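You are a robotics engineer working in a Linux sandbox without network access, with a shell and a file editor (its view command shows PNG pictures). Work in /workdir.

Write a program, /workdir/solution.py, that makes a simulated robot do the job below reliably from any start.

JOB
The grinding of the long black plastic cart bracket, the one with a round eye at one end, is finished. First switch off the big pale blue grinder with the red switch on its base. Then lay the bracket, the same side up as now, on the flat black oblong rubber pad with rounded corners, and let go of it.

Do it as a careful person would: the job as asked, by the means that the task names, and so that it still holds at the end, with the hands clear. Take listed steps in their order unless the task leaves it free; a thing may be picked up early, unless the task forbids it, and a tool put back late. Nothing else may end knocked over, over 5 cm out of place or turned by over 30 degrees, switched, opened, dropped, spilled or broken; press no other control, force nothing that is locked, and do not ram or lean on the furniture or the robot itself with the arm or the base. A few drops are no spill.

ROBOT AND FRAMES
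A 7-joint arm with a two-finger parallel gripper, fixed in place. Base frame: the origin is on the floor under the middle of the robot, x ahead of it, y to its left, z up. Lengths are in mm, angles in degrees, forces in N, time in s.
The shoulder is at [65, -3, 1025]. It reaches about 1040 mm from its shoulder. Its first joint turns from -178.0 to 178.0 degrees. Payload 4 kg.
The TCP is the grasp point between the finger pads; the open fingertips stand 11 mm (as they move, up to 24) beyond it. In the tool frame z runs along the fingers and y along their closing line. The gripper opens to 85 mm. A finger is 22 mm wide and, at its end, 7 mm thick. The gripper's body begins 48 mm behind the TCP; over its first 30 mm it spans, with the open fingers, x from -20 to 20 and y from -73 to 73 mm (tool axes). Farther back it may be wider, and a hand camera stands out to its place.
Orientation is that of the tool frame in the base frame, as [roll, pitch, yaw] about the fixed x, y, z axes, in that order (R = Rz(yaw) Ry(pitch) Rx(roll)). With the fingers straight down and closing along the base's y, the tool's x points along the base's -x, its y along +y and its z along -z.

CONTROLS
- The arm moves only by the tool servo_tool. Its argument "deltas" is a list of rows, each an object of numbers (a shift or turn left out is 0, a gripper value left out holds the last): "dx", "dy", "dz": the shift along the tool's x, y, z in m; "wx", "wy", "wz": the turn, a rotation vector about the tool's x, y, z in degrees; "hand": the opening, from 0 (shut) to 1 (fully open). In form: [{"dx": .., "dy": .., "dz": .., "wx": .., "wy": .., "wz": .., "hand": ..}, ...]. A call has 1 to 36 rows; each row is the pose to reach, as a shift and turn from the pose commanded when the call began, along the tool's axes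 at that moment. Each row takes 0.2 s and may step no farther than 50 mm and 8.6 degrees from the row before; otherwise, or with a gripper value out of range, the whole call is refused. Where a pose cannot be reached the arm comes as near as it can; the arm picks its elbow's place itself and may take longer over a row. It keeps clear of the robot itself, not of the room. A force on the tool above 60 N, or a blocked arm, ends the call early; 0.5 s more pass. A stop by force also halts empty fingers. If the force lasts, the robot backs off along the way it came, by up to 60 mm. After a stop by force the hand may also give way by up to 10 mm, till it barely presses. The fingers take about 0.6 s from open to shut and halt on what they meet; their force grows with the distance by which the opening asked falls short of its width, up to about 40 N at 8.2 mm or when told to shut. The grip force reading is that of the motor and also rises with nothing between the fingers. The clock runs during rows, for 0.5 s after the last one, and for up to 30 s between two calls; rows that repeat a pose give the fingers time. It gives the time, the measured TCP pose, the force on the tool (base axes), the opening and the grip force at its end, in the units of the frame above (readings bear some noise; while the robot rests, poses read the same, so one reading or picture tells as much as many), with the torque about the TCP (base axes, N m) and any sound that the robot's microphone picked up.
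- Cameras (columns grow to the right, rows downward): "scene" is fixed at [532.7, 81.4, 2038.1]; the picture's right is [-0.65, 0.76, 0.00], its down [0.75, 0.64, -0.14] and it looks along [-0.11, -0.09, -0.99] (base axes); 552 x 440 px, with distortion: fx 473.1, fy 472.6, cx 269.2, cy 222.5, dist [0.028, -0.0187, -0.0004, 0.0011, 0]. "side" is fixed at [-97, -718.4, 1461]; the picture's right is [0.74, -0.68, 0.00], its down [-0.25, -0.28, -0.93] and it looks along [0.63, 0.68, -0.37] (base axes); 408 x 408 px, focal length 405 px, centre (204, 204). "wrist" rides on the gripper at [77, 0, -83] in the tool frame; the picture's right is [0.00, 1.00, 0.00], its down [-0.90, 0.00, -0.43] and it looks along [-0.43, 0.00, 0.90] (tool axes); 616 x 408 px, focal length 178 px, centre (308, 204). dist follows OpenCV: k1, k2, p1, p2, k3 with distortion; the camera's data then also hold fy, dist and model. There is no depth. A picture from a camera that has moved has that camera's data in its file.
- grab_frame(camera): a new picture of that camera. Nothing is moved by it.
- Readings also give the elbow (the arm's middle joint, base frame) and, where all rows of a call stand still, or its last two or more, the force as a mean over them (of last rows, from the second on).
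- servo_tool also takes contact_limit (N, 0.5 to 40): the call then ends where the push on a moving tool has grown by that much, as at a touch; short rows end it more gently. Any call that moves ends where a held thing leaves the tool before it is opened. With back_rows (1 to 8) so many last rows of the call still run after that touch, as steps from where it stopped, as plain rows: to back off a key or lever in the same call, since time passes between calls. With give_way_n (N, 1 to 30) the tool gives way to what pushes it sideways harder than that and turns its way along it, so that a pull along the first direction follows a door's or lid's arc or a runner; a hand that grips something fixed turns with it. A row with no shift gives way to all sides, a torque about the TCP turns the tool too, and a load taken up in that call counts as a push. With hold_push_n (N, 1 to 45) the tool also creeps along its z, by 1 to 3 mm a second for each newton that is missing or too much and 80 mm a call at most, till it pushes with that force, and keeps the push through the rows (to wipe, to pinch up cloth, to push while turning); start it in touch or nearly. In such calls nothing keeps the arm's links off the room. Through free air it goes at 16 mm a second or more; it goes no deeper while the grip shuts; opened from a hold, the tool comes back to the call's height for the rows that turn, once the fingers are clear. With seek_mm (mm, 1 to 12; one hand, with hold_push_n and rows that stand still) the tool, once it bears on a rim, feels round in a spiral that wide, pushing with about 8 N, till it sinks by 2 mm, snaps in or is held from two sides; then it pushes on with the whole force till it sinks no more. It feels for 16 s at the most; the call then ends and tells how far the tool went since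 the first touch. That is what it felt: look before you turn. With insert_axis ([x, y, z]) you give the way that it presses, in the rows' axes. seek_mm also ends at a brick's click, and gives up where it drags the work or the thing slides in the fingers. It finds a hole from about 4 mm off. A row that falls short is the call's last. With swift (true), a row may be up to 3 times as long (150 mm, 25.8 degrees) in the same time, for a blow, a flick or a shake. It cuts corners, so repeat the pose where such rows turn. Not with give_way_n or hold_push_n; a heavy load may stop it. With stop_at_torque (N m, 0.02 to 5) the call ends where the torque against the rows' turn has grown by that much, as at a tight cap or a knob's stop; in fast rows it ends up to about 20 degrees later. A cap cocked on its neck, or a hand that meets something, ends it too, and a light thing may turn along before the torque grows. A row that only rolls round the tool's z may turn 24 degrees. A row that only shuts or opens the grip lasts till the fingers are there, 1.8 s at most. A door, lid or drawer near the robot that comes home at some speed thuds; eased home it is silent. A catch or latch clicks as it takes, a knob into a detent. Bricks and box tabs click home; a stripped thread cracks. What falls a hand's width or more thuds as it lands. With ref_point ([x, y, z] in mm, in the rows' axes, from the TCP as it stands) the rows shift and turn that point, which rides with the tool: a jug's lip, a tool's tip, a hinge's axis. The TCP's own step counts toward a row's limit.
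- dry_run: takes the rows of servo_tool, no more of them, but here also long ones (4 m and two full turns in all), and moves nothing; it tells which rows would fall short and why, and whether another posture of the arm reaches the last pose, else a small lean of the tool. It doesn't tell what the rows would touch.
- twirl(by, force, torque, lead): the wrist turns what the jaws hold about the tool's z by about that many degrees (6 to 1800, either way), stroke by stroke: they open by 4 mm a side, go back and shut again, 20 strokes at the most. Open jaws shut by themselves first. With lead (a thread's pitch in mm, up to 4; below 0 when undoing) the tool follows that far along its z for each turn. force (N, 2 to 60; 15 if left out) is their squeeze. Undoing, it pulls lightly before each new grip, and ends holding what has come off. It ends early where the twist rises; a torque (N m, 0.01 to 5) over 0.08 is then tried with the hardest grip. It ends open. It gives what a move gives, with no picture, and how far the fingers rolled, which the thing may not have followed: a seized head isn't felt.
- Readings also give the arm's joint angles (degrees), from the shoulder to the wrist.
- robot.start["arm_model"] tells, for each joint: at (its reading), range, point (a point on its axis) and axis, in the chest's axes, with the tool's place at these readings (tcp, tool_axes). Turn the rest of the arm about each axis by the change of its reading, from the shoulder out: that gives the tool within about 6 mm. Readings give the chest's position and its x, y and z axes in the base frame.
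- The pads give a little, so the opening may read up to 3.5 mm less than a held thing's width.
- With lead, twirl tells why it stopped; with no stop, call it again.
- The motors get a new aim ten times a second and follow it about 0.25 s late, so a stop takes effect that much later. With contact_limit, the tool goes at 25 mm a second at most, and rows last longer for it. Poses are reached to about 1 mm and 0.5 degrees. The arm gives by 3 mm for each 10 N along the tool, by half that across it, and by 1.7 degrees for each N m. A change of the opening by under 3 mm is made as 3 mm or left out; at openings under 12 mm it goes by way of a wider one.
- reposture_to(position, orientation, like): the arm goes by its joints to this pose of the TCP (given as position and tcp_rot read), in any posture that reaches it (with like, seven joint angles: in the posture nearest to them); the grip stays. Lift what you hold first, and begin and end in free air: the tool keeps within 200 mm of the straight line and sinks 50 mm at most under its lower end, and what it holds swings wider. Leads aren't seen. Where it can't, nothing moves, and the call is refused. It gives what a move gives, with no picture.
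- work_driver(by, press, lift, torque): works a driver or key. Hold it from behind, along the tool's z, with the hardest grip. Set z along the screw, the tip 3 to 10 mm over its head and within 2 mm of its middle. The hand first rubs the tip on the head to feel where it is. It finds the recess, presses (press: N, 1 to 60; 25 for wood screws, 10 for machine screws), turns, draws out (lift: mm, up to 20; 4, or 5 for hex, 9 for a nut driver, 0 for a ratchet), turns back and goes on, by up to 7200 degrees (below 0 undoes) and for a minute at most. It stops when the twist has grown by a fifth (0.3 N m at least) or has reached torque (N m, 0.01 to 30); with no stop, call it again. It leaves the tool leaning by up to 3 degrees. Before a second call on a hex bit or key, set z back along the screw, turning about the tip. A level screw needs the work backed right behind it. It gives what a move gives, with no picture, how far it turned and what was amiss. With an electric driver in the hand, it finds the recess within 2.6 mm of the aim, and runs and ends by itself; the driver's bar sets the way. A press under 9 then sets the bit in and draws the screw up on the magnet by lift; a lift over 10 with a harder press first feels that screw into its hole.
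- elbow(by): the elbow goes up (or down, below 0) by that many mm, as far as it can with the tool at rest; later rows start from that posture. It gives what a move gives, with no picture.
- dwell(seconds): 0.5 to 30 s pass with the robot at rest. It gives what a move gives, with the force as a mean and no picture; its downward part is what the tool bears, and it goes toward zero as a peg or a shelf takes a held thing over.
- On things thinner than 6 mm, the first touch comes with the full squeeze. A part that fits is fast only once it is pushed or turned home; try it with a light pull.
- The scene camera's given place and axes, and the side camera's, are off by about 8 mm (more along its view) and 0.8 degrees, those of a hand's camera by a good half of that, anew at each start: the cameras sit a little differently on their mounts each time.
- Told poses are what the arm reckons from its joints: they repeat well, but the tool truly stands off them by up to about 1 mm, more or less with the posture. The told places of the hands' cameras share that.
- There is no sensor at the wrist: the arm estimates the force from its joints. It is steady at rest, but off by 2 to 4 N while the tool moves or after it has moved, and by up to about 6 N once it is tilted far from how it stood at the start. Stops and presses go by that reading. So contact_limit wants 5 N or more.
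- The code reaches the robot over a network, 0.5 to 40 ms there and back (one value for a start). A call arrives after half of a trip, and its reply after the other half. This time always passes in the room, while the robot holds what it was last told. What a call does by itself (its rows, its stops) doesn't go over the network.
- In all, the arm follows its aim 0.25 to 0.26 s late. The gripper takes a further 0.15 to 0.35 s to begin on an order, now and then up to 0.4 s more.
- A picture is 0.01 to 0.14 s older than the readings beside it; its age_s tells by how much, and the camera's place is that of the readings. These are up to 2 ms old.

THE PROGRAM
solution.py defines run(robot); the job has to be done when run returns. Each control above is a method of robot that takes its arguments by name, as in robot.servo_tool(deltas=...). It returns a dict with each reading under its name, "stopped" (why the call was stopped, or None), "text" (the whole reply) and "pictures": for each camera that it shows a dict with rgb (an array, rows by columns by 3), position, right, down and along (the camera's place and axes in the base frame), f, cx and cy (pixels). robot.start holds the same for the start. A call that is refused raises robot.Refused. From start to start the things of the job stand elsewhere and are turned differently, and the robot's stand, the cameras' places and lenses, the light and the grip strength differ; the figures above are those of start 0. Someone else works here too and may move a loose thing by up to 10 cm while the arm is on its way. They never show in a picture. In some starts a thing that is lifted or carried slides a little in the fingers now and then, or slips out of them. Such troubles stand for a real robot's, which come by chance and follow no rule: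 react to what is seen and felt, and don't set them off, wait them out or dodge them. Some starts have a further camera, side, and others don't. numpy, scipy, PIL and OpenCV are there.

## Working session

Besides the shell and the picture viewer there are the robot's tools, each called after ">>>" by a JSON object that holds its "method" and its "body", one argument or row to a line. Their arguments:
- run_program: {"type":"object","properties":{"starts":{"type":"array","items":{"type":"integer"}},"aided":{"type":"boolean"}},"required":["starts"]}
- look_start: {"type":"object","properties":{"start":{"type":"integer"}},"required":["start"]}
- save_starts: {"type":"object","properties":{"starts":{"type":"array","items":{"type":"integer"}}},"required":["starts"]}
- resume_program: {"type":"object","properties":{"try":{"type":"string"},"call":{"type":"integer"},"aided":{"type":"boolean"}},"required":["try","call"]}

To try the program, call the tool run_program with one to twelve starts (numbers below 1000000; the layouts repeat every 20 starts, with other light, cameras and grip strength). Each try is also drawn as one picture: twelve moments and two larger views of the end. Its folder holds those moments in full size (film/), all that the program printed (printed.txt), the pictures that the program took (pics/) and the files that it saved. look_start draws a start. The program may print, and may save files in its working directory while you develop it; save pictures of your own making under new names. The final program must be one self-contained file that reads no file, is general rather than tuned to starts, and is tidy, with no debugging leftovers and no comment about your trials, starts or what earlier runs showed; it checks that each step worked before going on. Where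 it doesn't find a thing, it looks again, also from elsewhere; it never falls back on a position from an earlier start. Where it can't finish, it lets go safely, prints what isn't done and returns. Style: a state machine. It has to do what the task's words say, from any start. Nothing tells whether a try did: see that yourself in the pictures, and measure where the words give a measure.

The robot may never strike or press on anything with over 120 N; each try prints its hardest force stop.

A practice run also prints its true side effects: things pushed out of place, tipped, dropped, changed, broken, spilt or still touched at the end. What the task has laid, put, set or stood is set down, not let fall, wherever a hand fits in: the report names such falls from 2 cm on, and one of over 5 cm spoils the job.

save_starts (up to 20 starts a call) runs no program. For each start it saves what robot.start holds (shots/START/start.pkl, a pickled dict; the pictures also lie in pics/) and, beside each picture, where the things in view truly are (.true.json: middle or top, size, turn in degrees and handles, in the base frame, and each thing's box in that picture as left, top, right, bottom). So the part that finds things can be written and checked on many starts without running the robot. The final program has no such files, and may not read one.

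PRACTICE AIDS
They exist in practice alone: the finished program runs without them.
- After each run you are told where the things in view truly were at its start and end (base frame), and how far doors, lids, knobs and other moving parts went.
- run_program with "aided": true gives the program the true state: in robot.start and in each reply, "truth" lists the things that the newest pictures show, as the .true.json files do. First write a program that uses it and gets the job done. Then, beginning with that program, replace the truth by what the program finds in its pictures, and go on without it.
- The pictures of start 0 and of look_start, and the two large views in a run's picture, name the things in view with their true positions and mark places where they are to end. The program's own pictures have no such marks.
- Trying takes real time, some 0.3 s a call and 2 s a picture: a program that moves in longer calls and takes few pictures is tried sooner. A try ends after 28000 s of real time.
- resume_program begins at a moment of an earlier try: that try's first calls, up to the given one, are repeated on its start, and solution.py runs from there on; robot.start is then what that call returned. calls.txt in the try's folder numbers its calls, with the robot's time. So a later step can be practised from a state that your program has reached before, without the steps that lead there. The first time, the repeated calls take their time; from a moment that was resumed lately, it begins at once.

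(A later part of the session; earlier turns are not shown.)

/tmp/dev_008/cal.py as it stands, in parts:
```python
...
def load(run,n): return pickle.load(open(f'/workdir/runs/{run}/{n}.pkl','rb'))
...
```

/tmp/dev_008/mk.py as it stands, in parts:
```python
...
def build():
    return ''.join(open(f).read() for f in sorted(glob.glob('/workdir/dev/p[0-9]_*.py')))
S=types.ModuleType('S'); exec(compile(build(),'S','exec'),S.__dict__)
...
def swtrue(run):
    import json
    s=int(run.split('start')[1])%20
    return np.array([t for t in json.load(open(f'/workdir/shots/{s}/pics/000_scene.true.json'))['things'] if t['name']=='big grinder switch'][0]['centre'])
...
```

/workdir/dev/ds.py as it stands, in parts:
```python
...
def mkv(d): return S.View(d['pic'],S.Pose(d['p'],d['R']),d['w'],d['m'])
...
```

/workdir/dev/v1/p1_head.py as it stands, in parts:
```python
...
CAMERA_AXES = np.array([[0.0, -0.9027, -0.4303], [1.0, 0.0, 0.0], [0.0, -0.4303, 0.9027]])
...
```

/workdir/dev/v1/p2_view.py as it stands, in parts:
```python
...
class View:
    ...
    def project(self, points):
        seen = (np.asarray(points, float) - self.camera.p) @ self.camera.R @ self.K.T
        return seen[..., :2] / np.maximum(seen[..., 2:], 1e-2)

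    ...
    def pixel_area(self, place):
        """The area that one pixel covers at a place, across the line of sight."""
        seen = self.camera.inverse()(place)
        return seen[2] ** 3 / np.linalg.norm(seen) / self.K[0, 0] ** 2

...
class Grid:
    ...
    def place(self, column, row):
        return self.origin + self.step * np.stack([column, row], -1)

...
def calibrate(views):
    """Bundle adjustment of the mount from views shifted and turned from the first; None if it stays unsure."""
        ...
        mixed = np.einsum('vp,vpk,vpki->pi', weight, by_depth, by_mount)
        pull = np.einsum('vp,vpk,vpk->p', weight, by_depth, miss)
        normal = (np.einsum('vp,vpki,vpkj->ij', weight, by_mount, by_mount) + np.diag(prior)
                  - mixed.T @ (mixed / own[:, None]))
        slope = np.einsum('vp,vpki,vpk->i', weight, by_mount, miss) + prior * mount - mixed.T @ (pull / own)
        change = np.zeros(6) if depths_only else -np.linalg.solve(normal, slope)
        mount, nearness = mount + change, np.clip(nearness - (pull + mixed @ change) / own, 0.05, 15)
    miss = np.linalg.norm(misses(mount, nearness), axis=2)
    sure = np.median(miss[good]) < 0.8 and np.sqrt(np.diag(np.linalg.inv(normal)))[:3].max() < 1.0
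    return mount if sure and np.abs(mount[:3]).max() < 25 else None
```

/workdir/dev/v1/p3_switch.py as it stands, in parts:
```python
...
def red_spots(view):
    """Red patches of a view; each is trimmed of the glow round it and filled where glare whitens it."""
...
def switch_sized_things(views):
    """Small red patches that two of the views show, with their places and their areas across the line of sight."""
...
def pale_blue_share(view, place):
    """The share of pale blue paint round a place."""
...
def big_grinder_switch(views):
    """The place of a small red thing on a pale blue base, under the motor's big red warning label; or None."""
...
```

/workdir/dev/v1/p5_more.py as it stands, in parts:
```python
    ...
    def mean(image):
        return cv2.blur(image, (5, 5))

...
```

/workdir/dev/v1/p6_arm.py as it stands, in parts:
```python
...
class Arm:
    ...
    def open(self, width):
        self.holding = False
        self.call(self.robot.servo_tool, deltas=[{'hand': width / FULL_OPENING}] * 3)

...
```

>>> {"method": "run_program", "body": {
  "starts": [111100,222201,333302,444403,555504,666605,777706,888807,999908,121209,232310,343411]
}}

```text
start 111100: the program ran to its end; ended at 99 s after 77 calls; force stops 0; side effects: none; picture: runs/020_start111100/film.png
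truly, at the start (base frame, mm): big grinder switch middle [623.0, 275.0, 952.0], turned to 25.0 degrees (shut -25.0, open 25.0); cracked cart bracket middle [575.0, 71.0, 1053.0], turned -90.0 degrees; rubber pad middle [611.0, -372.0, 908.0], turned -86.0 degrees; big grinder left eye shield middle [613.0, 520.0, 1145.0], turned to -48.0 degrees (shut -48.0, open 160.0)
truly, at the end (base frame, mm): big grinder switch middle [623.0, 275.0, 942.0], turned to -24.9 degrees (shut -25.0, open 25.0); cracked cart bracket middle [609.0, -375.0, 935.0], turned -90.0 degrees; rubber pad middle [611.0, -371.0, 908.0], turned -86.0 degrees; drill bit middle [606.0, -170.0, 902.0], turned 6.0 degrees; drill bit middle [604.0, -164.0, 902.0], turned 6.0 degrees; drill bit middle [603.0, -157.0, 902.0], turned 6.0 degrees; drill bit middle [602.0, -150.0, 902.0], turned 6.0 degrees; drill bit middle [601.0, -144.0, 902.0], turned 6.0 degrees; drill bit middle [600.0, -137.0, 902.0], turned 6.0 degrees; drill bit middle [598.0, -131.0, 902.0], turned 6.0 degrees; wide tape roll middle [701.0, -507.0, 946.0], turned -90.0 degrees; hex nut middle [711.0, -152.0, 909.0], turned 17.0 degrees; tin can middle [799.0, -374.0, 967.0], turned -90.0 degrees; welding rod stub middle [794.0, -375.0, 941.0], turned -81.0 degrees; welding rod stub middle [798.0, -374.0, 939.0], turned -89.0 degrees; shallow tin middle [720.0, -144.0, 915.0], turned -90.0 degrees
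truly, parts that move: big grinder switch turns from -25 (shut) to 25 (open) degrees: 25 at the start, -24.9 to 25 on the way, -24.9 at the end; big grinder left eye shield turns from -48 (shut) to 160 (open) degrees: -48 at the start, -48 to -48 on the way, -48 at the end; big grinder right eye shield turns from -48 (shut) to 160 (open) degrees: 160 at the start, 160 to 160 on the way, 160 at the end; coarse grinding wheel turns from 0 (shut) to 360 (open) degrees: 229041 at the start, 229041 to 1.10733e+06 on the way, 1.10733e+06 at the end; fine grinding wheel turns from 0 (shut) to 360 (open) degrees: 323404 at the start, 323404 to 1.10323e+06 on the way, 1.10323e+06 at the end; small grinder right eye shield turns from -48 (shut) to 160 (open) degrees: 160 at the start, 160 to 160 on the way, 160 at the end; small grinding wheel turns from 0 (shut) to 360 (open) degrees: 0 at the start, 0 to 0 on the way, 0 at the end
Done.

start 222201: the program ran to its end; ended at 111 s after 77 calls; force stops 0; side effects: none; picture: runs/020_start222201/film.png
truly, at the start (base frame, mm): big grinder switch middle [523.0, 275.0, 952.0], turned to 25.0 degrees (shut -25.0, open 25.0); cracked cart bracket middle [475.0, 71.0, 1053.0], turned -90.0 degrees; rubber pad middle [539.0, -322.0, 908.0], turned 111.0 degrees; big grinder right eye shield middle [611.0, 70.0, 1199.0], turned to 160.0 degrees (shut -48.0, open 160.0); coarse grinding wheel middle [620.0, 70.0, 1062.0], turned to 136532.0 degrees (shut 0.0, open 360.0); drill bit middle [498.0, -131.0, 902.0], turned 6.0 degrees; drill bit middle [500.0, -137.0, 902.0], turned 6.0 degrees; backing pad middle [535.0, 29.0, 912.0], turned -90.0 degrees; drill bit middle [501.0, -144.0, 902.0],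 turned 6.0 degrees; drill bit middle [502.0, -150.0, 902.0], turned 6.0 degrees; drill bit middle [503.0, -157.0, 902.0], turned 6.0 degrees; drill bit middle [504.0, -164.0, 902.0], turned 6.0 degrees; drill bit middle [506.0, -170.0, 902.0], turned 6.0 degrees; hex nut middle [611.0, -152.0, 909.0], turned 17.0 degrees; shallow tin middle [620.0, -144.0, 915.0], turned -90.0 degrees; hex nut middle [636.0, -129.0, 909.0], turned -165.0 degrees
truly, at the end (base frame, mm): big grinder switch middle [523.0, 275.0, 942.0], turned to -24.9 degrees (shut -25.0, open 25.0); cracked cart bracket middle [539.0, -324.0, 935.0], turned -90.0 degrees; rubber pad middle [539.0, -322.0, 908.0], turned 110.0 degrees; drill bit middle [506.0, -170.0, 902.0], turned 6.0 degrees; drill bit middle [504.0, -164.0, 902.0], turned 6.0 degrees; drill bit middle [503.0, -157.0, 902.0], turned 6.0 degrees; drill bit middle [502.0, -150.0, 902.0], turned 6.0 degrees; drill bit middle [501.0, -144.0, 902.0], turned 6.0 degrees; drill bit middle [500.0, -137.0, 902.0], turned 6.0 degrees; drill bit middle [498.0, -131.0, 902.0], turned 6.0 degrees; hex nut middle [611.0, -152.0, 909.0], turned 17.0 degrees; shallow tin middle [620.0, -144.0, 915.0], turned -90.0 degrees; washer middle [632.0, -141.0, 905.0], turned -149.0 degrees; hex nut middle [636.0, -129.0, 909.0], turned -165.0 degrees; steel shim middle [686.0, -270.0, 901.0], turned -66.0 degrees; tin can middle [699.0, -374.0, 967.0], turned -90.0 degrees
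truly, parts that move: big grinder switch turns from -25 (shut) to 25 (open) degrees: 25 at the start, -24.9 to 25 on the way, -24.9 at the end; big grinder right eye shield turns from -48 (shut) to 160 (open) degrees: 160 at the start, 160 to 160 on the way, 160 at the end; coarse grinding wheel turns from 0 (shut) to 360 (open) degrees: 136532 at the start, 136532 to 1.38904e+06 on the way, 1.38904e+06 at the end; big grinder left eye shield turns from -48 (shut) to 160 (open) degrees: -48 at the start, -48 to -48 on the way, -48 at the end; fine grinding wheel turns from 0 (shut) to 360 (open) degrees: 549471 at the start, 549471 to 1.38313e+06 on the way, 1.38313e+06 at the end; small grinder right eye shield turns from -48 (shut) to 160 (open) degrees: 160 at the start, 160 to 160 on the way, 160 at the end; small grinding wheel turns from 0 (shut) to 360 (open) degrees: 0 at the start, 0 to 0 on the way, 0 at the end
Done.

start 333302: the program ran to its end; ended at 131 s after 95 calls; force stops 0; side effects: none; picture: runs/020_start333302/film.png
truly, at the start (base frame, mm): big grinder switch middle [573.0, 225.0, 952.0], turned to 25.0 degrees (shut -25.0, open 25.0); cracked cart bracket middle [525.0, 21.0, 1053.0], turned -90.0 degrees; rubber pad middle [587.0, -367.0, 908.0], turned -19.0 degrees; big grinder left eye shield middle [563.0, 470.0, 1145.0], turned to -48.0 degrees (shut -48.0, open 160.0); big grinder right eye shield middle [661.0, 20.0, 1199.0], turned to 160.0 degrees (shut -48.0, open 160.0); coarse grinding wheel middle [670.0, 20.0, 1062.0], turned to 127591.9 degrees (shut 0.0, open 360.0); fine grinding wheel middle [670.0, 470.0, 1062.0], turned to 127591.9 degrees (shut 0.0, open 360.0)
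truly, at the end (base frame, mm): big grinder switch middle [573.0, 225.0, 942.0], turned to -24.9 degrees (shut -25.0, open 25.0); cracked cart bracket middle [586.0, -373.0, 935.0], turned -90.0 degrees; rubber pad middle [587.0, -367.0, 908.0], turned -19.0 degrees; drill bit middle [556.0, -220.0, 902.0], turned 6.0 degrees; drill bit middle [554.0, -214.0, 902.0], turned 6.0 degrees; drill bit middle [553.0, -207.0, 902.0], turned 6.0 degrees; drill bit middle [552.0, -200.0, 902.0], turned 6.0 degrees; drill bit middle [551.0, -194.0, 902.0], turned 6.0 degrees; drill bit middle [550.0, -187.0, 902.0], turned 6.0 degrees; drill bit middle [548.0, -181.0, 902.0], turned 6.0 degrees; hex nut middle [661.0, -202.0, 909.0], turned 17.0 degrees; shallow tin middle [670.0, -194.0, 915.0], turned -90.0 degrees; washer middle [682.0, -191.0, 905.0], turned -149.0 degrees; hex nut middle [686.0, -179.0, 909.0], turned -165.0 degrees; steel shim middle [736.0, -320.0, 901.0], turned -66.0 degrees; tin can middle [749.0, -424.0, 967.0], turned -90.0 degrees
truly, parts that move: big grinder switch turns from -25 (shut) to 25 (open) degrees: 25 at the start, -24.9 to 25 on the way, -24.9 at the end; big grinder left eye shield turns from -48 (shut) to 160 (open) degrees: -48 at the start, -48 to -48 on the way, -48 at the end; big grinder right eye shield turns from -48 (shut) to 160 (open) degrees: 160 at the start, 160 to 160 on the way, 160 at the end; coarse grinding wheel turns from 0 (shut) to 360 (open) degrees: 127592 at the start, 127592 to 1.85521e+06 on the way, 1.85521e+06 at the end; fine grinding wheel turns from 0 (shut) to 360 (open) degrees: 127592 at the start, 127592 to 1.84409e+06 on the way, 1.84409e+06 at the end; small grinder right eye shield turns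 from -48 (shut) to 160 (open) degrees: 160 at the start, 160 to 160 on the way, 160 at the end; small grinding wheel turns from 0 (shut) to 360 (open) degrees: 0 at the start, 0 to 0 on the way, 0 at the end; small grinder switch turns from -25 (shut) to 25 (open) degrees: -25 at the start, -25 to -25 on the way, -25 at the end
Done.

start 444403: the program ran to its end; ended at 98 s after 77 calls; force stops 0; side effects: none; picture: runs/020_start444403/film.png
truly, at the start (base frame, mm): big grinder switch middle [623.0, 275.0, 952.0], turned to 25.0 degrees (shut -25.0, open 25.0); cracked cart bracket middle [575.0, 71.0, 1053.0], turned -90.0 degrees; rubber pad middle [669.0, -311.0, 908.0], turned -172.0 degrees; big grinder right eye shield middle [711.0, 70.0, 1199.0], turned to 160.0 degrees (shut -48.0, open 160.0); coarse grinding wheel middle [720.0, 70.0, 1062.0], turned to 129671.0 degrees (shut 0.0, open 360.0); backing pad middle [635.0, 29.0, 912.0], turned -90.0 degrees; drill bit middle [598.0, -131.0, 902.0], turned 6.0 degrees; drill bit middle [600.0, -137.0, 902.0], turned 6.0 degrees; drill bit middle [601.0, -144.0, 902.0], turned 6.0 degrees; drill bit middle [602.0, -150.0, 902.0], turned 6.0 degrees; drill bit middle [603.0, -157.0, 902.0], turned 6.0 degrees; drill bit middle [604.0, -164.0, 902.0], turned 6.0 degrees; drill bit middle [606.0, -170.0, 902.0], turned 6.0 degrees
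truly, at the end (base frame, mm): big grinder switch middle [623.0, 275.0, 942.0], turned to -24.9 degrees (shut -25.0, open 25.0); cracked cart bracket middle [670.0, -315.0, 935.0], turned -91.0 degrees; rubber pad middle [669.0, -311.0, 908.0], turned -172.0 degrees; drill bit middle [606.0, -170.0, 902.0], turned 6.0 degrees; drill bit middle [604.0, -164.0, 902.0], turned 6.0 degrees; drill bit middle [603.0, -157.0, 902.0], turned 6.0 degrees; drill bit middle [602.0, -150.0, 902.0], turned 6.0 degrees; drill bit middle [601.0, -144.0, 902.0], turned 6.0 degrees; drill bit middle [600.0, -137.0, 902.0], turned 6.0 degrees; drill bit middle [598.0, -131.0, 902.0], turned 6.0 degrees; hex nut middle [711.0, -152.0, 909.0], turned 17.0 degrees; shallow tin middle [720.0, -144.0, 915.0], turned -90.0 degrees; washer middle [732.0, -141.0, 905.0], turned -149.0 degrees; hex nut middle [736.0, -129.0, 909.0], turned -165.0 degrees; steel shim middle [786.0, -270.0, 901.0], turned -66.0 degrees; tin can middle [799.0, -374.0, 967.0], turned -90.0 degrees
truly, parts that move: big grinder switch turns from -25 (shut) to 25 (open) degrees: 25 at the start, -24.9 to 25 on the way, -24.9 at the end; big grinder right eye shield turns from -48 (shut) to 160 (open) degrees: 160 at the start, 160 to 160 on the way, 160 at the end; coarse grinding wheel turns from 0 (shut) to 360 (open) degrees: 129671 at the start, 129671 to 1.10028e+06 on the way, 1.10028e+06 at the end; big grinder left eye shield turns from -48 (shut) to 160 (open) degrees: -48 at the start, -48 to -48 on the way, -48 at the end; fine grinding wheel turns from 0 (shut) to 360 (open) degrees: 356239 at the start, 356239 to 1.09767e+06 on the way, 1.09767e+06 at the end; small grinder right eye shield turns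 from -48 (shut) to 160 (open) degrees: 160 at the start, 160 to 160 on the way, 160 at the end; small grinding wheel turns from 0 (shut) to 360 (open) degrees: 0 at the start, 0 to 0 on the way, 0 at the end
Done.

start 555504: the program ran to its end; ended at 99 s after 77 calls; force stops 0; side effects: none; picture: runs/020_start555504/film.png
truly, at the start (base frame, mm): big grinder switch middle [523.0, 225.0, 952.0], turned to 25.0 degrees (shut -25.0, open 25.0); cracked cart bracket middle [475.0, 21.0, 1053.0], turned -90.0 degrees; rubber pad middle [515.0, -329.0, 908.0], turned 19.0 degrees; big grinder right eye shield middle [611.0, 20.0, 1199.0], turned to 160.0 degrees (shut -48.0, open 160.0); coarse grinding wheel middle [620.0, 20.0, 1062.0], turned to 128631.5 degrees (shut 0.0, open 360.0); backing pad middle [535.0, -22.0, 912.0], turned -90.0 degrees; drill bit middle [498.0, -181.0, 902.0], turned 6.0 degrees; big grinder left eye shield middle [513.0, 470.0, 1145.0], turned to -48.0 degrees (shut -48.0, open 160.0); drill bit middle [500.0, -187.0, 902.0], turned 6.0 degrees; drill bit middle [501.0, -194.0, 902.0], turned 6.0 degrees; drill bit middle [502.0, -200.0, 902.0], turned 6.0 degrees; gusset plate middle [655.0, -40.0, 901.0], turned -50.0 degrees; drill bit middle [503.0, -207.0, 902.0], turned 6.0 degrees
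truly, at the end (base frame, mm): big grinder switch middle [523.0, 225.0, 942.0], turned to -24.9 degrees (shut -25.0, open 25.0); cracked cart bracket middle [516.0, -335.0, 935.0], turned -91.0 degrees; rubber pad middle [515.0, -329.0, 908.0], turned 19.0 degrees; drill bit middle [506.0, -220.0, 902.0], turned 6.0 degrees; drill bit middle [504.0, -214.0, 902.0], turned 6.0 degrees; drill bit middle [503.0, -207.0, 902.0], turned 6.0 degrees; drill bit middle [502.0, -200.0, 902.0], turned 6.0 degrees; drill bit middle [501.0, -194.0, 902.0], turned 6.0 degrees; drill bit middle [500.0, -187.0, 902.0], turned 6.0 degrees; drill bit middle [498.0, -181.0, 902.0], turned 6.0 degrees; hex nut middle [611.0, -202.0, 909.0], turned 17.0 degrees; shallow tin middle [620.0, -194.0, 915.0], turned -90.0 degrees; washer middle [632.0, -192.0, 905.0], turned -149.0 degrees; hex nut middle [636.0, -179.0, 909.0], turned -165.0 degrees; steel shim middle [685.0, -320.0, 901.0], turned -66.0 degrees; brass cap middle [674.0, -139.0, 904.0], turned -90.0 degrees
truly, parts that move: big grinder switch turns from -25 (shut) to 25 (open) degrees: 25 at the start, -24.9 to 25 on the way, -24.9 at the end; big grinder right eye shield turns from -48 (shut) to 160 (open) degrees: 160 at the start, 160 to 160 on the way, 160 at the end; coarse grinding wheel turns from 0 (shut) to 360 (open) degrees: 128632 at the start, 128632 to 1.11148e+06 on the way, 1.11148e+06 at the end; big grinder left eye shield turns from -48 (shut) to 160 (open) degrees: -48 at the start, -48 to -48 on the way, -48 at the end; fine grinding wheel turns from 0 (shut) to 360 (open) degrees: 261675 at the start, 261675 to 1.10786e+06 on the way, 1.10786e+06 at the end; small grinder right eye shield turns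 from -48 (shut) to 160 (open) degrees: 160 at the start, 160 to 160 on the way, 160 at the end; small grinding wheel turns from 0 (shut) to 360 (open) degrees: 0 at the start, 0 to 0 on the way, 0 at the end
Done.

start 666605: the program ran to its end; ended at 118 s after 77 calls; force stops 0; side effects: none; picture: runs/020_start666605/film.png
truly, at the start (base frame, mm): big grinder switch middle [623.0, 225.0, 952.0], turned to 25.0 degrees (shut -25.0, open 25.0); cracked cart bracket middle [575.0, 21.0, 1053.0], turned -90.0 degrees; rubber pad middle [663.0, -416.0, 908.0], turned -98.0 degrees; big grinder right eye shield middle [711.0, 20.0, 1199.0], turned to 160.0 degrees (shut -48.0, open 160.0); drill bit middle [598.0, -181.0, 902.0], turned 6.0 degrees; drill bit middle [600.0, -187.0, 902.0], turned 6.0 degrees; drill bit middle [601.0, -194.0, 902.0], turned 6.0 degrees; drill bit middle [602.0, -201.0, 902.0], turned 6.0 degrees; drill bit middle [603.0, -207.0, 902.0], turned 6.0 degrees; drill bit middle [604.0, -214.0, 902.0], turned 6.0 degrees; drill bit middle [606.0, -220.0, 902.0], turned 6.0 degrees; coarse grinding wheel middle [720.0, 20.0, 1062.0], turned to 130086.8 degrees (shut 0.0, open 360.0); backing pad middle [635.0, -22.0, 912.0], turned -90.0 degrees
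truly, at the end (base frame, mm): big grinder switch middle [623.0, 225.0, 942.0], turned to -24.9 degrees (shut -25.0, open 25.0); cracked cart bracket middle [651.0, -420.0, 935.0], turned -110.0 degrees; rubber pad middle [663.0, -416.0, 908.0], turned -98.0 degrees; drill bit middle [606.0, -220.0, 902.0], turned 6.0 degrees; drill bit middle [604.0, -214.0, 902.0], turned 6.0 degrees; drill bit middle [603.0, -207.0, 902.0], turned 6.0 degrees; drill bit middle [602.0, -201.0, 902.0], turned 6.0 degrees; drill bit middle [601.0, -194.0, 902.0], turned 6.0 degrees; drill bit middle [600.0, -187.0, 902.0], turned 6.0 degrees; drill bit middle [598.0, -181.0, 902.0], turned 6.0 degrees; tin can middle [799.0, -424.0, 967.0], turned -90.0 degrees; welding rod stub middle [794.0, -425.0, 941.0], turned -81.0 degrees; hex nut middle [711.0, -202.0, 909.0], turned 17.0 degrees; welding rod stub middle [798.0, -425.0, 939.0], turned -89.0 degrees; steel shim middle [785.0, -320.0, 901.0], turned -66.0 degrees; shallow tin middle [720.0, -194.0, 915.0], turned -90.0 degrees
truly, parts that move: big grinder switch turns from -25 (shut) to 25 (open) degrees: 25 at the start, -24.9 to 25 on the way, -24.9 at the end; big grinder right eye shield turns from -48 (shut) to 160 (open) degrees: 160 at the start, 160 to 160 on the way, 160 at the end; coarse grinding wheel turns from 0 (shut) to 360 (open) degrees: 130087 at the start, 130087 to 1.43177e+06 on the way, 1.43177e+06 at the end; big grinder left eye shield turns from -48 (shut) to 160 (open) degrees: -48 at the start, -48 to -48 on the way, -48 at the end; fine grinding wheel turns from 0 (shut) to 360 (open) degrees: 542408 at the start, 542408 to 1.42994e+06 on the way, 1.42994e+06 at the end; small grinder right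 eye shield turns from -48 (shut) to 160 (open) degrees: 160 at the start, 160 to 160 on the way, 160 at the end; small grinding wheel turns from 0 (shut) to 360 (open) degrees: 0 at the start, 0 to 0 on the way, 0 at the end
Done.

start 777706: the program ran to its end; ended at 105 s after 77 calls; force stops 0; side effects: none; picture: runs/020_start777706/film.png
truly, at the start (base frame, mm): big grinder switch middle [523.0, 225.0, 952.0], turned to 25.0 degrees (shut -25.0, open 25.0); cracked cart bracket middle [475.0, 21.0, 1053.0], turned -90.0 degrees; rubber pad middle [564.0, -388.0, 908.0], turned -178.0 degrees; big grinder right eye shield middle [611.0, 20.0, 1199.0], turned to 160.0 degrees (shut -48.0, open 160.0); drill bit middle [498.0, -181.0, 902.0], turned 6.0 degrees; drill bit middle [500.0, -187.0, 902.0], turned 6.0 degrees; drill bit middle [501.0, -194.0, 902.0], turned 6.0 degrees; drill bit middle [502.0, -200.0, 902.0], turned 6.0 degrees; drill bit middle [503.0, -207.0, 902.0], turned 6.0 degrees; drill bit middle [504.0, -214.0, 902.0], turned 6.0 degrees; drill bit middle [506.0, -220.0, 902.0], turned 6.0 degrees; coarse grinding wheel middle [620.0, 20.0, 1062.0], turned to 126552.4 degrees (shut 0.0, open 360.0); backing pad middle [535.0, -22.0, 912.0], turned -90.0 degrees; hex nut middle [611.0, -202.0, 909.0], turned 17.0 degrees; shallow tin middle [620.0, -194.0, 915.0], turned -90.0 degrees; washer middle [632.0, -192.0, 905.0], turned -149.0 degrees
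truly, at the end (base frame, mm): big grinder switch middle [523.0, 225.0, 942.0], turned to -24.9 degrees (shut -25.0, open 25.0); cracked cart bracket middle [563.0, -391.0, 935.0], turned -105.0 degrees; rubber pad middle [564.0, -388.0, 908.0], turned -177.0 degrees; drill bit middle [506.0, -220.0, 902.0], turned 6.0 degrees; drill bit middle [504.0, -214.0, 902.0], turned 6.0 degrees; drill bit middle [503.0, -207.0, 902.0], turned 6.0 degrees; drill bit middle [502.0, -200.0, 902.0], turned 6.0 degrees; drill bit middle [501.0, -194.0, 902.0], turned 6.0 degrees; drill bit middle [500.0, -187.0, 902.0], turned 6.0 degrees; drill bit middle [498.0, -181.0, 902.0], turned 6.0 degrees; hex nut middle [611.0, -202.0, 909.0], turned 17.0 degrees; shallow tin middle [620.0, -194.0, 915.0], turned -90.0 degrees; tin can middle [699.0, -424.0, 967.0], turned -90.0 degrees; steel shim middle [685.0, -320.0, 901.0], turned -66.0 degrees; washer middle [632.0, -192.0, 905.0], turned -149.0 degrees; welding rod stub middle [694.0, -425.0, 941.0], turned -81.0 degrees
truly, parts that move: big grinder switch turns from -25 (shut) to 25 (open) degrees: 25 at the start, -24.9 to 25 on the way, -24.9 at the end; big grinder right eye shield turns from -48 (shut) to 160 (open) degrees: 160 at the start, 160 to 160 on the way, 160 at the end; coarse grinding wheel turns from 0 (shut) to 360 (open) degrees: 126552 at the start, 126552 to 1.32474e+06 on the way, 1.32474e+06 at the end; big grinder left eye shield turns from -48 (shut) to 160 (open) degrees: -48 at the start, -48 to -48 on the way, -48 at the end; fine grinding wheel turns from 0 (shut) to 360 (open) degrees: 476550 at the start, 476550 to 1.31362e+06 on the way, 1.31362e+06 at the end; small grinder right eye shield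 turns from -48 (shut) to 160 (open) degrees: 160 at the start, 160 to 160 on the way, 160 at the end; small grinding wheel turns from 0 (shut) to 360 (open) degrees: 0 at the start, 0 to 0 on the way, 0 at the end
Done.

start 888807: the program ran to its end; ended at 95 s after 77 calls; force stops 0; side effects: none; picture: runs/020_start888807/film.png
truly, at the start (base frame, mm): big grinder switch middle [623.0, 225.0, 952.0], turned to 25.0 degrees (shut -25.0, open 25.0); cracked cart bracket middle [575.0, 21.0, 1053.0], turned -90.0 degrees; rubber pad middle [642.0, -396.0, 908.0], turned 65.0 degrees; big grinder right eye shield middle [711.0, 20.0, 1199.0], turned to 160.0 degrees (shut -48.0, open 160.0); coarse grinding wheel middle [720.0, 20.0, 1062.0], turned to 127384.0 degrees (shut 0.0, open 360.0); backing pad middle [635.0, -22.0, 912.0], turned -90.0 degrees
truly, at the end (base frame, mm): big grinder switch middle [623.0, 225.0, 942.0], turned to -24.9 degrees (shut -25.0, open 25.0); cracked cart bracket middle [641.0, -402.0, 935.0], turned -100.0 degrees; rubber pad middle [642.0, -396.0, 908.0], turned 65.0 degrees; drill bit middle [606.0, -220.0, 902.0], turned 6.0 degrees; drill bit middle [604.0, -214.0, 902.0], turned 6.0 degrees; drill bit middle [603.0, -207.0, 902.0], turned 6.0 degrees; drill bit middle [602.0, -201.0, 902.0], turned 6.0 degrees; drill bit middle [601.0, -194.0, 902.0], turned 6.0 degrees; drill bit middle [600.0, -187.0, 902.0], turned 6.0 degrees; drill bit middle [598.0, -181.0, 902.0], turned 6.0 degrees; hex nut middle [711.0, -202.0, 909.0], turned 17.0 degrees; shallow tin middle [720.0, -194.0, 915.0], turned -90.0 degrees; tin can middle [799.0, -424.0, 967.0], turned -90.0 degrees; welding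 rod stub middle [794.0, -425.0, 941.0], turned -81.0 degrees; steel shim middle [785.0, -320.0, 901.0], turned -66.0 degrees; washer middle [732.0, -192.0, 905.0], turned -149.0 degrees
truly, parts that move: big grinder switch turns from -25 (shut) to 25 (open) degrees: 25 at the start, -24.9 to 25 on the way, -24.9 at the end; big grinder right eye shield turns from -48 (shut) to 160 (open) degrees: 160 at the start, 160 to 160 on the way, 160 at the end; coarse grinding wheel turns from 0 (shut) to 360 (open) degrees: 127384 at the start, 127384 to 1.11646e+06 on the way, 1.11646e+06 at the end; big grinder left eye shield turns from -48 (shut) to 160 (open) degrees: -48 at the start, -48 to -48 on the way, -48 at the end; fine grinding wheel turns from 0 (shut) to 360 (open) degrees: 302413 at the start, 302413 to 1.10542e+06 on the way, 1.10542e+06 at the end; small grinder right eye shield turns from -48 (shut) to 160 (open) degrees: 160 at the start, 160 to 160 on the way, 160 at the end; small grinding wheel turns from 0 (shut) to 360 (open) degrees: 0 at the start, 0 to 0 on the way, 0 at the end
Done.

start 999908: the program ran to its end; ended at 118 s after 85 calls; force stops 0; side effects: none; picture: runs/020_start999908/film.png
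truly, at the start (base frame, mm): big grinder switch middle [573.0, 175.0, 952.0], turned to 25.0 degrees (shut -25.0, open 25.0); cracked cart bracket middle [525.0, -29.0, 1053.0], turned -90.0 degrees; rubber pad middle [612.0, -464.0, 908.0], turned -24.0 degrees; big grinder right eye shield middle [661.0, -30.0, 1199.0], turned to 160.0 degrees (shut -48.0, open 160.0); coarse grinding wheel middle [670.0, -30.0, 1062.0], turned to 131542.2 degrees (shut 0.0, open 360.0); backing pad middle [585.0, -72.0, 912.0], turned -90.0 degrees; drill bit middle [548.0, -231.0, 902.0], turned 6.0 degrees; drill bit middle [550.0, -237.0, 902.0], turned 6.0 degrees; drill bit middle [551.0, -244.0, 902.0], turned 6.0 degrees; drill bit middle [552.0, -251.0, 902.0], turned 6.0 degrees; drill bit middle [553.0, -257.0, 902.0], turned 6.0 degrees; drill bit middle [554.0, -264.0, 902.0], turned 6.0 degrees; drill bit middle [556.0, -270.0, 902.0], turned 6.0 degrees
truly, at the end (base frame, mm): big grinder switch middle [573.0, 175.0, 942.0], turned to -24.9 degrees (shut -25.0, open 25.0); cracked cart bracket middle [611.0, -461.0, 935.0], turned -105.0 degrees; rubber pad middle [612.0, -464.0, 908.0], turned -24.0 degrees; drill bit middle [556.0, -270.0, 902.0], turned 6.0 degrees; drill bit middle [554.0, -264.0, 902.0], turned 6.0 degrees; drill bit middle [553.0, -257.0, 902.0], turned 6.0 degrees; drill bit middle [552.0, -251.0, 902.0], turned 6.0 degrees; drill bit middle [551.0, -244.0, 902.0], turned 6.0 degrees; drill bit middle [550.0, -237.0, 902.0], turned 6.0 degrees; drill bit middle [548.0, -231.0, 902.0], turned 6.0 degrees; tin can middle [749.0, -474.0, 967.0], turned -90.0 degrees; welding rod stub middle [744.0, -475.0, 941.0], turned -81.0 degrees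; hex nut middle [661.0, -252.0, 909.0], turned 17.0 degrees; steel shim middle [735.0, -370.0, 901.0], turned -66.0 degrees; shallow tin middle [670.0, -244.0, 915.0], turned -90.0 degrees; welding rod stub middle [759.0, -473.0, 942.0], turned -85.0 degrees
truly, parts that move: big grinder switch turns from -25 (shut) to 25 (open) degrees: 25 at the start, -24.9 to 25 on the way, -24.9 at the end; big grinder right eye shield turns from -48 (shut) to 160 (open) degrees: 160 at the start, 160 to 160 on the way, 160 at the end; coarse grinding wheel turns from 0 (shut) to 360 (open) degrees: 131542 at the start, 131542 to 1.46868e+06 on the way, 1.46868e+06 at the end; big grinder left eye shield turns from -48 (shut) to 160 (open) degrees: -48 at the start, -48 to -48 on the way, -48 at the end; fine grinding wheel turns from 0 (shut) to 360 (open) degrees: 491508 at the start, 491508 to 1.46307e+06 on the way, 1.46307e+06 at the end; small grinder right eye shield turns from -48 (shut) to 160 (open) degrees: 160 at the start, 160 to 160 on the way, 160 at the end; small grinding wheel turns from 0 (shut) to 360 (open) degrees: 0 at the start, 0 to 0 on the way, 0 at the end
Done.

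start 121209: the program ran to its end; ended at 108 s after 77 calls; force stops 0; side effects: none; picture: runs/020_start121209/film.png
truly, at the start (base frame, mm): big grinder switch middle [523.0, 225.0, 952.0], turned to 25.0 degrees (shut -25.0, open 25.0); cracked cart bracket middle [475.0, 21.0, 1053.0], turned -90.0 degrees; rubber pad middle [562.0, -403.0, 908.0], turned 90.0 degrees; big grinder right eye shield middle [611.0, 20.0, 1199.0], turned to 160.0 degrees (shut -48.0, open 160.0); coarse grinding wheel middle [620.0, 20.0, 1062.0], turned to 131542.2 degrees (shut 0.0, open 360.0); drill bit middle [498.0, -181.0, 902.0], turned 6.0 degrees; drill bit middle [500.0, -187.0, 902.0], turned 6.0 degrees; drill bit middle [501.0, -194.0, 902.0], turned 6.0 degrees; drill bit middle [502.0, -200.0, 902.0], turned 6.0 degrees; drill bit middle [503.0, -207.0, 902.0], turned 6.0 degrees; drill bit middle [504.0, -214.0, 902.0], turned 6.0 degrees; drill bit middle [506.0, -220.0, 902.0], turned 6.0 degrees; backing pad middle [535.0, -22.0, 912.0], turned -90.0 degrees; hex nut middle [611.0, -202.0, 909.0], turned 17.0 degrees; shallow tin middle [620.0, -194.0, 915.0], turned -90.0 degrees; hex nut middle [636.0, -179.0, 909.0], turned -165.0 degrees
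truly, at the end (base frame, mm): big grinder switch middle [523.0, 225.0, 942.0], turned to -24.9 degrees (shut -25.0, open 25.0); cracked cart bracket middle [553.0, -404.0, 935.0], turned -106.0 degrees; rubber pad middle [562.0, -403.0, 908.0], turned 90.0 degrees; drill bit middle [506.0, -220.0, 902.0], turned 6.0 degrees; drill bit middle [504.0, -214.0, 902.0], turned 6.0 degrees; drill bit middle [503.0, -207.0, 902.0], turned 6.0 degrees; drill bit middle [502.0, -200.0, 902.0], turned 6.0 degrees; drill bit middle [501.0, -194.0, 902.0], turned 6.0 degrees; drill bit middle [500.0, -187.0, 902.0], turned 6.0 degrees; drill bit middle [498.0, -181.0, 902.0], turned 6.0 degrees; hex nut middle [611.0, -202.0, 909.0], turned 17.0 degrees; tin can middle [699.0, -424.0, 967.0], turned -90.0 degrees; shallow tin middle [620.0, -194.0, 915.0], turned -90.0 degrees; welding rod stub middle [694.0, -425.0, 941.0], turned -81.0 degrees; steel shim middle [685.0, -320.0, 901.0], turned -66.0 degrees; washer middle [632.0, -192.0, 905.0], turned -149.0 degrees
truly, parts that move: big grinder switch turns from -25 (shut) to 25 (open) degrees: 25 at the start, -24.9 to 25 on the way, -24.9 at the end; big grinder right eye shield turns from -48 (shut) to 160 (open) degrees: 160 at the start, 160 to 160 on the way, 160 at the end; coarse grinding wheel turns from 0 (shut) to 360 (open) degrees: 131542 at the start, 131542 to 1.28989e+06 on the way, 1.28989e+06 at the end; fine grinding wheel turns from 0 (shut) to 360 (open) degrees: 487561 at the start, 487561 to 1.00784e+06 on the way, 1.00784e+06 at the end; big grinder left eye shield turns from -48 (shut) to 160 (open) degrees: -48 at the start, -48 to -48 on the way, -48 at the end; small grinder right eye shield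 turns from -48 (shut) to 160 (open) degrees: 160 at the start, 160 to 160 on the way, 160 at the end; small grinding wheel turns from 0 (shut) to 360 (open) degrees: 0 at the start, 0 to 0 on the way, 0 at the end
Done.

start 232310: the program ran to its end; ended at 114 s after 77 calls; force stops 0; side effects: none; picture: runs/020_start232310/film.png
truly, at the start (base frame, mm): big grinder switch middle [573.0, 275.0, 952.0], turned to 25.0 degrees (shut -25.0, open 25.0); cracked cart bracket middle [525.0, 71.0, 1053.0], turned -90.0 degrees; rubber pad middle [616.0, -327.0, 908.0], turned 110.0 degrees; big grinder right eye shield middle [661.0, 70.0, 1199.0], turned to 160.0 degrees (shut -48.0, open 160.0); coarse grinding wheel middle [670.0, 70.0, 1062.0], turned to 132789.7 degrees (shut 0.0, open 360.0); drill bit middle [548.0, -131.0, 902.0], turned 6.0 degrees; drill bit middle [550.0, -137.0, 902.0], turned 6.0 degrees; drill bit middle [551.0, -144.0, 902.0], turned 6.0 degrees; drill bit middle [552.0, -151.0, 902.0], turned 6.0 degrees; drill bit middle [553.0, -157.0, 902.0], turned 6.0 degrees; drill bit middle [554.0, -164.0, 902.0], turned 6.0 degrees; drill bit middle [556.0, -170.0, 902.0], turned 6.0 degrees; backing pad middle [585.0, 28.0, 912.0], turned -90.0 degrees
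truly, at the end (base frame, mm): big grinder switch middle [573.0, 275.0, 942.0], turned to -24.9 degrees (shut -25.0, open 25.0); cracked cart bracket middle [616.0, -333.0, 935.0], turned -95.0 degrees; rubber pad middle [616.0, -327.0, 908.0], turned 110.0 degrees; drill bit middle [556.0, -170.0, 902.0], turned 6.0 degrees; drill bit middle [554.0, -164.0, 902.0], turned 6.0 degrees; drill bit middle [553.0, -157.0, 902.0], turned 6.0 degrees; drill bit middle [552.0, -151.0, 902.0], turned 6.0 degrees; drill bit middle [551.0, -144.0, 902.0], turned 6.0 degrees; drill bit middle [550.0, -137.0, 902.0], turned 6.0 degrees; drill bit middle [548.0, -131.0, 902.0], turned 6.0 degrees; hex nut middle [661.0, -152.0, 909.0], turned 17.0 degrees; shallow tin middle [670.0, -144.0, 915.0], turned -90.0 degrees; washer middle [682.0, -142.0, 905.0], turned -149.0 degrees; steel shim middle [735.0, -270.0, 901.0], turned -66.0 degrees; tin can middle [749.0, -374.0, 967.0], turned -90.0 degrees; hex nut middle [686.0, -129.0, 909.0], turned -165.0 degrees
truly, parts that move: big grinder switch turns from -25 (shut) to 25 (open) degrees: 25 at the start, -24.9 to 25 on the way, -24.9 at the end; big grinder right eye shield turns from -48 (shut) to 160 (open) degrees: 160 at the start, 160 to 160 on the way, 160 at the end; coarse grinding wheel turns from 0 (shut) to 360 (open) degrees: 132790 at the start, 132790 to 1.36415e+06 on the way, 1.36415e+06 at the end; big grinder left eye shield turns from -48 (shut) to 160 (open) degrees: -48 at the start, -48 to -48 on the way, -48 at the end; fine grinding wheel turns from 0 (shut) to 360 (open) degrees: 549055 at the start, 549055 to 1.36032e+06 on the way, 1.36032e+06 at the end; small grinder right eye shield turns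 from -48 (shut) to 160 (open) degrees: 160 at the start, 160 to 160 on the way, 160 at the end; small grinding wheel turns from 0 (shut) to 360 (open) degrees: 0 at the start, 0 to 0 on the way, 0 at the end
Done.

start 343411: the program ran to its end; ended at 97 s after 77 calls; force stops 0; side effects: none; picture: runs/020_start343411/film.png
truly, at the start (base frame, mm): big grinder switch middle [573.0, 225.0, 952.0], turned to 25.0 degrees (shut -25.0, open 25.0); cracked cart bracket middle [525.0, 21.0, 1053.0], turned -90.0 degrees; rubber pad middle [574.0, -413.0, 908.0], turned -74.0 degrees; big grinder right eye shield middle [661.0, 20.0, 1199.0], turned to 160.0 degrees (shut -48.0, open 160.0); coarse grinding wheel middle [670.0, 20.0, 1062.0], turned to 129463.1 degrees (shut 0.0, open 360.0); backing pad middle [585.0, -22.0, 912.0], turned -90.0 degrees; big grinder left eye shield middle [563.0, 470.0, 1145.0], turned to -48.0 degrees (shut -48.0, open 160.0)
truly, at the end (base frame, mm): big grinder switch middle [573.0, 225.0, 942.0], turned to -24.9 degrees (shut -25.0, open 25.0); cracked cart bracket middle [572.0, -419.0, 935.0], turned -95.0 degrees; rubber pad middle [574.0, -413.0, 908.0], turned -74.0 degrees; drill bit middle [556.0, -220.0, 902.0], turned 6.0 degrees; drill bit middle [554.0, -214.0, 902.0], turned 6.0 degrees; drill bit middle [553.0, -207.0, 902.0], turned 6.0 degrees; drill bit middle [552.0, -201.0, 902.0], turned 6.0 degrees; drill bit middle [551.0, -194.0, 902.0], turned 6.0 degrees; drill bit middle [550.0, -187.0, 902.0], turned 6.0 degrees; drill bit middle [548.0, -181.0, 902.0], turned 6.0 degrees; hex nut middle [661.0, -202.0, 909.0], turned 17.0 degrees; tin can middle [749.0, -424.0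, 967.0], turned -90.0 degrees; welding rod stub middle [744.0, -425.0, 941.0], turned -81.0 degrees; wide tape roll middle [651.0, -557.0, 946.0], turned -90.0 degrees; shallow tin middle [670.0, -194.0, 915.0], turned -90.0 degrees; welding rod stub middle [748.0, -425.0, 939.0], turned -89.0 degrees
truly, parts that move: big grinder switch turns from -25 (shut) to 25 (open) degrees: 25 at the start, -24.9 to 25 on the way, -24.9 at the end; big grinder right eye shield turns from -48 (shut) to 160 (open) degrees: 160 at the start, 160 to 160 on the way, 160 at the end; coarse grinding wheel turns from 0 (shut) to 360 (open) degrees: 129463 at the start, 129463 to 1.10194e+06 on the way, 1.10194e+06 at the end; big grinder left eye shield turns from -48 (shut) to 160 (open) degrees: -48 at the start, -48 to -48 on the way, -48 at the end; fine grinding wheel turns from 0 (shut) to 360 (open) degrees: 295554 at the start, 295554 to 1.09544e+06 on the way, 1.09544e+06 at the end; small grinder right eye shield turns from -48 (shut) to 160 (open) degrees: 160 at the start, 160 to 160 on the way, 160 at the end; small grinding wheel turns from 0 (shut) to 360 (open) degrees: 0 at the start, 0 to 0 on the way, 0 at the end
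Done.
```

```bash
cd /workdir/dev && for r in 333302 999908; do awk '{printf "%s ", substr($4,1,1)} END{print ""}' ../runs/020_start$r/calls.txt; done; cat > t28.py <<'E'
from ds import *
def rawall(run):
    out=[]
    for k,p in enumerate(sorted(glob.glob(f'/workdir/runs/{run}/pics/*_wrist.png'))[1:]):
        pic=json.load(open(p[:-3]+'json')); pic['rgb']=np.array(Image.open(p).convert('RGB'))
        axes=S.Rotation.from_matrix(np.column_stack([pic[k] for k in ('right','down','along')])).as_matrix()
        R=axes@S.CAMERA_AXES.T
        out.append(dict(pic=pic,p=np.array(pic['position'])-R@S.CAMERA_PLACE,R=R,w=85,m=None))
    return out
if __name__=='__main__':
    for run in ('020_start333302','020_start999908'):
        r=rawall(run); print(run,len(r),[d['pic']['position'] for d in r[:14]])
    r=rawall('020_start333302'); sw=swtrue('020_start333302')
    for k in (0,3,6):
        V=[mkv(d) for d in r[k:k+3]]
        print(k,S.big_grinder_switch(V),[(t.place.round(),round(t.area),round(np.mean([S.pale_blue_share(v,t.place) for v in V]),2)) for t in S.switch_sized_things(V)][:6])
        for v in V: print('   ',[(s.middle.round(1),s.area,round(s.area*v.pixel_area(sw))) for s in S.red_spots(v) if np.linalg.norm(s.middle-v.project(sw))<70],v.project(sw))
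E
python3 t28.py
```

```text
s r s s g s g s g s r s s g s g s g s r s s g s g s g s g s g s g s g s g s g s s s s s s s s g s g s s r s s g s g s g s g s g s g s s g s g s s g s s g s s s s s g s g s s s s s s s g s g 
s r s s g s g s g s g s g s g s g s g s g s g s g s g s g s s s s s s s s g s g s s r s s g s g s g s g s g s g s s g s g s s g s s g s s s s s g s g s s s s s s s g s g 
020_start333302 31 [[219.4, 170.5, 1209.5], [219.4, 251.5, 1210.7], [219.1, 331.8, 1210.1], [218.8, -280.1, 1210.0], [219.6, -198.8, 1210.1], [218.5, -120.7, 1210.2], [218.7, 340.4, 1210.6], [218.9, 422.2, 1209.2], [218.9, 501.2, 1211.1], [365.9, 125.8, 1103.8], [345.0, 171.1, 1104.9], [365.7, 125.7, 1105.3], [364.8, 126.0, 1105.2], [399.5, 191.1, 1035.1]]
020_start999908 29 [[221.5, 170.8, 1210.1], [222.2, 250.5, 1210.6], [221.5, 330.5, 1210.4], [351.0, 173.4, 1099.0], [350.9, 224.9, 1099.6], [351.0, 174.1, 1099.2], [352.0, 174.6, 1098.4], [325.3, 133.4, 1124.5], [326.6, 186.2, 1124.3], [326.1, 134.3, 1125.4], [325.1, 132.9, 1124.1], [406.7, 144.9, 1028.6], [406.0, 245.4, 1028.5], [405.4, 145.1, 1032.3]]
0 None [(array([ 701., 1459.,  116.]), 396, np.float64(0.0)), (array([551., 740., 938.]), 324, np.float64(0.0)), (array([ 570.,  752., 1037.]), 430, np.float64(0.17)), (array([552., 742., 936.]), 332, np.float64(0.0)), (array([ 574.,  758., 1035.]), 462, np.float64(0.17)), (array([ 380.,  355., 1195.]), 78, np.float64(0.19))]
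    [(array([330. , 176.4]), 8, 46), (array([339.7, 219.6]), 344, 1987)] [330.43 173.76]
    [(array([295.8, 175.4]), 9, 52), (array([303.2, 219. ]), 391, 2278)] [296.84 173.17]
    [(array([262.8, 174.5]), 26, 148), (array([270.6, 219.5]), 316, 1801)] [264.3  174.41]
3 None [(array([ 915., -324.,  908.]), 191, np.float64(0.2)), (array([ 907., -324.,  912.]), 231, np.float64(0.19)), (array([ 899., -321.,  916.]), 173, np.float64(0.19))]
    [] [814.58  51.08]
    [] [706.01  80.94]
    [(array([608.6, 105.8]), 61, 70)] [609.23 105.14]
6 [564.54 220.82 958.04] [(array([567., 220., 956.]), 207, np.float64(0.92)), (array([561., 748., 930.]), 432, np.float64(0.0)), (array([565., 221., 958.]), 189, np.float64(0.91)), (array([557., 743., 934.]), 437, np.float64(0.0)), (array([562., 223., 960.]), 172, np.float64(0.91)), (array([553., 739., 938.]), 413, np.float64(0.0))]
    [(array([178.5, 148.5]), 72, 235), (array([170.2, 203.6]), 750, 2449)] [182.64 149.5 ]
    [(array([125.2, 135.3]), 88, 207), (array([110.6, 195.3]), 1057, 2490)] [131.03 137.12]
    [(array([ 61., 118.]), 108, 177), (array([ 46.3, 184.2]), 1241, 2035)] [ 70.34 120.66]
```

```bash
cd /workdir/dev && cat > t29.py <<'E'
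from t28 import *
tiles=[]
for run,ks in (('020_start333302',(0,1,2,13,14,15,16)),('020_start999908',(0,1,2,11,12,13,14))):
    r=rawall(run); sw=swtrue(run); row=[]
    for k in ks:
        v=mkv(r[k]); c=v.project(sw); h=14 if k<3 else 26
        row.append(cv2.resize(cv2.getRectSubPix(v.rgb,(2*h,2*h),tuple(map(float,c))),(150,150),interpolation=cv2.INTER_NEAREST))
    tiles.append(np.hstack(row))
Image.fromarray(np.vstack(tiles)).save('/tmp/m3.png')
import inspect
src=build()
src=src.replace("    sure = np.median(miss[good])","    print('  kept',len(pixels),'median miss %.2f'%np.median(miss[good]),'sd',np.sqrt(np.diag(np.linalg.inv(normal))),'mount',mount)\n    sure = np.median(miss[good])")
exec(compile(src,'S','exec'),S.__dict__)
r=rawall('020_start999908')
for k in (3,7): print(S.calibrate([mkv(d) for d in r[k:k+4]]))
E
python3 t29.py
```

```text
  kept 156 median miss 0.85 sd [0.15 0.16 0.28 0.02 0.02 0.04] mount [ 0.27  1.78  2.02 -0.18  0.43  0.28]
None
  kept 164 median miss 0.35 sd [0.13 0.15 0.15 0.02 0.02 0.02] mount [-0.23  1.71  2.56 -0.08  0.25 -0.08]
[-0.23  1.71  2.56 -0.08  0.25 -0.08]
```

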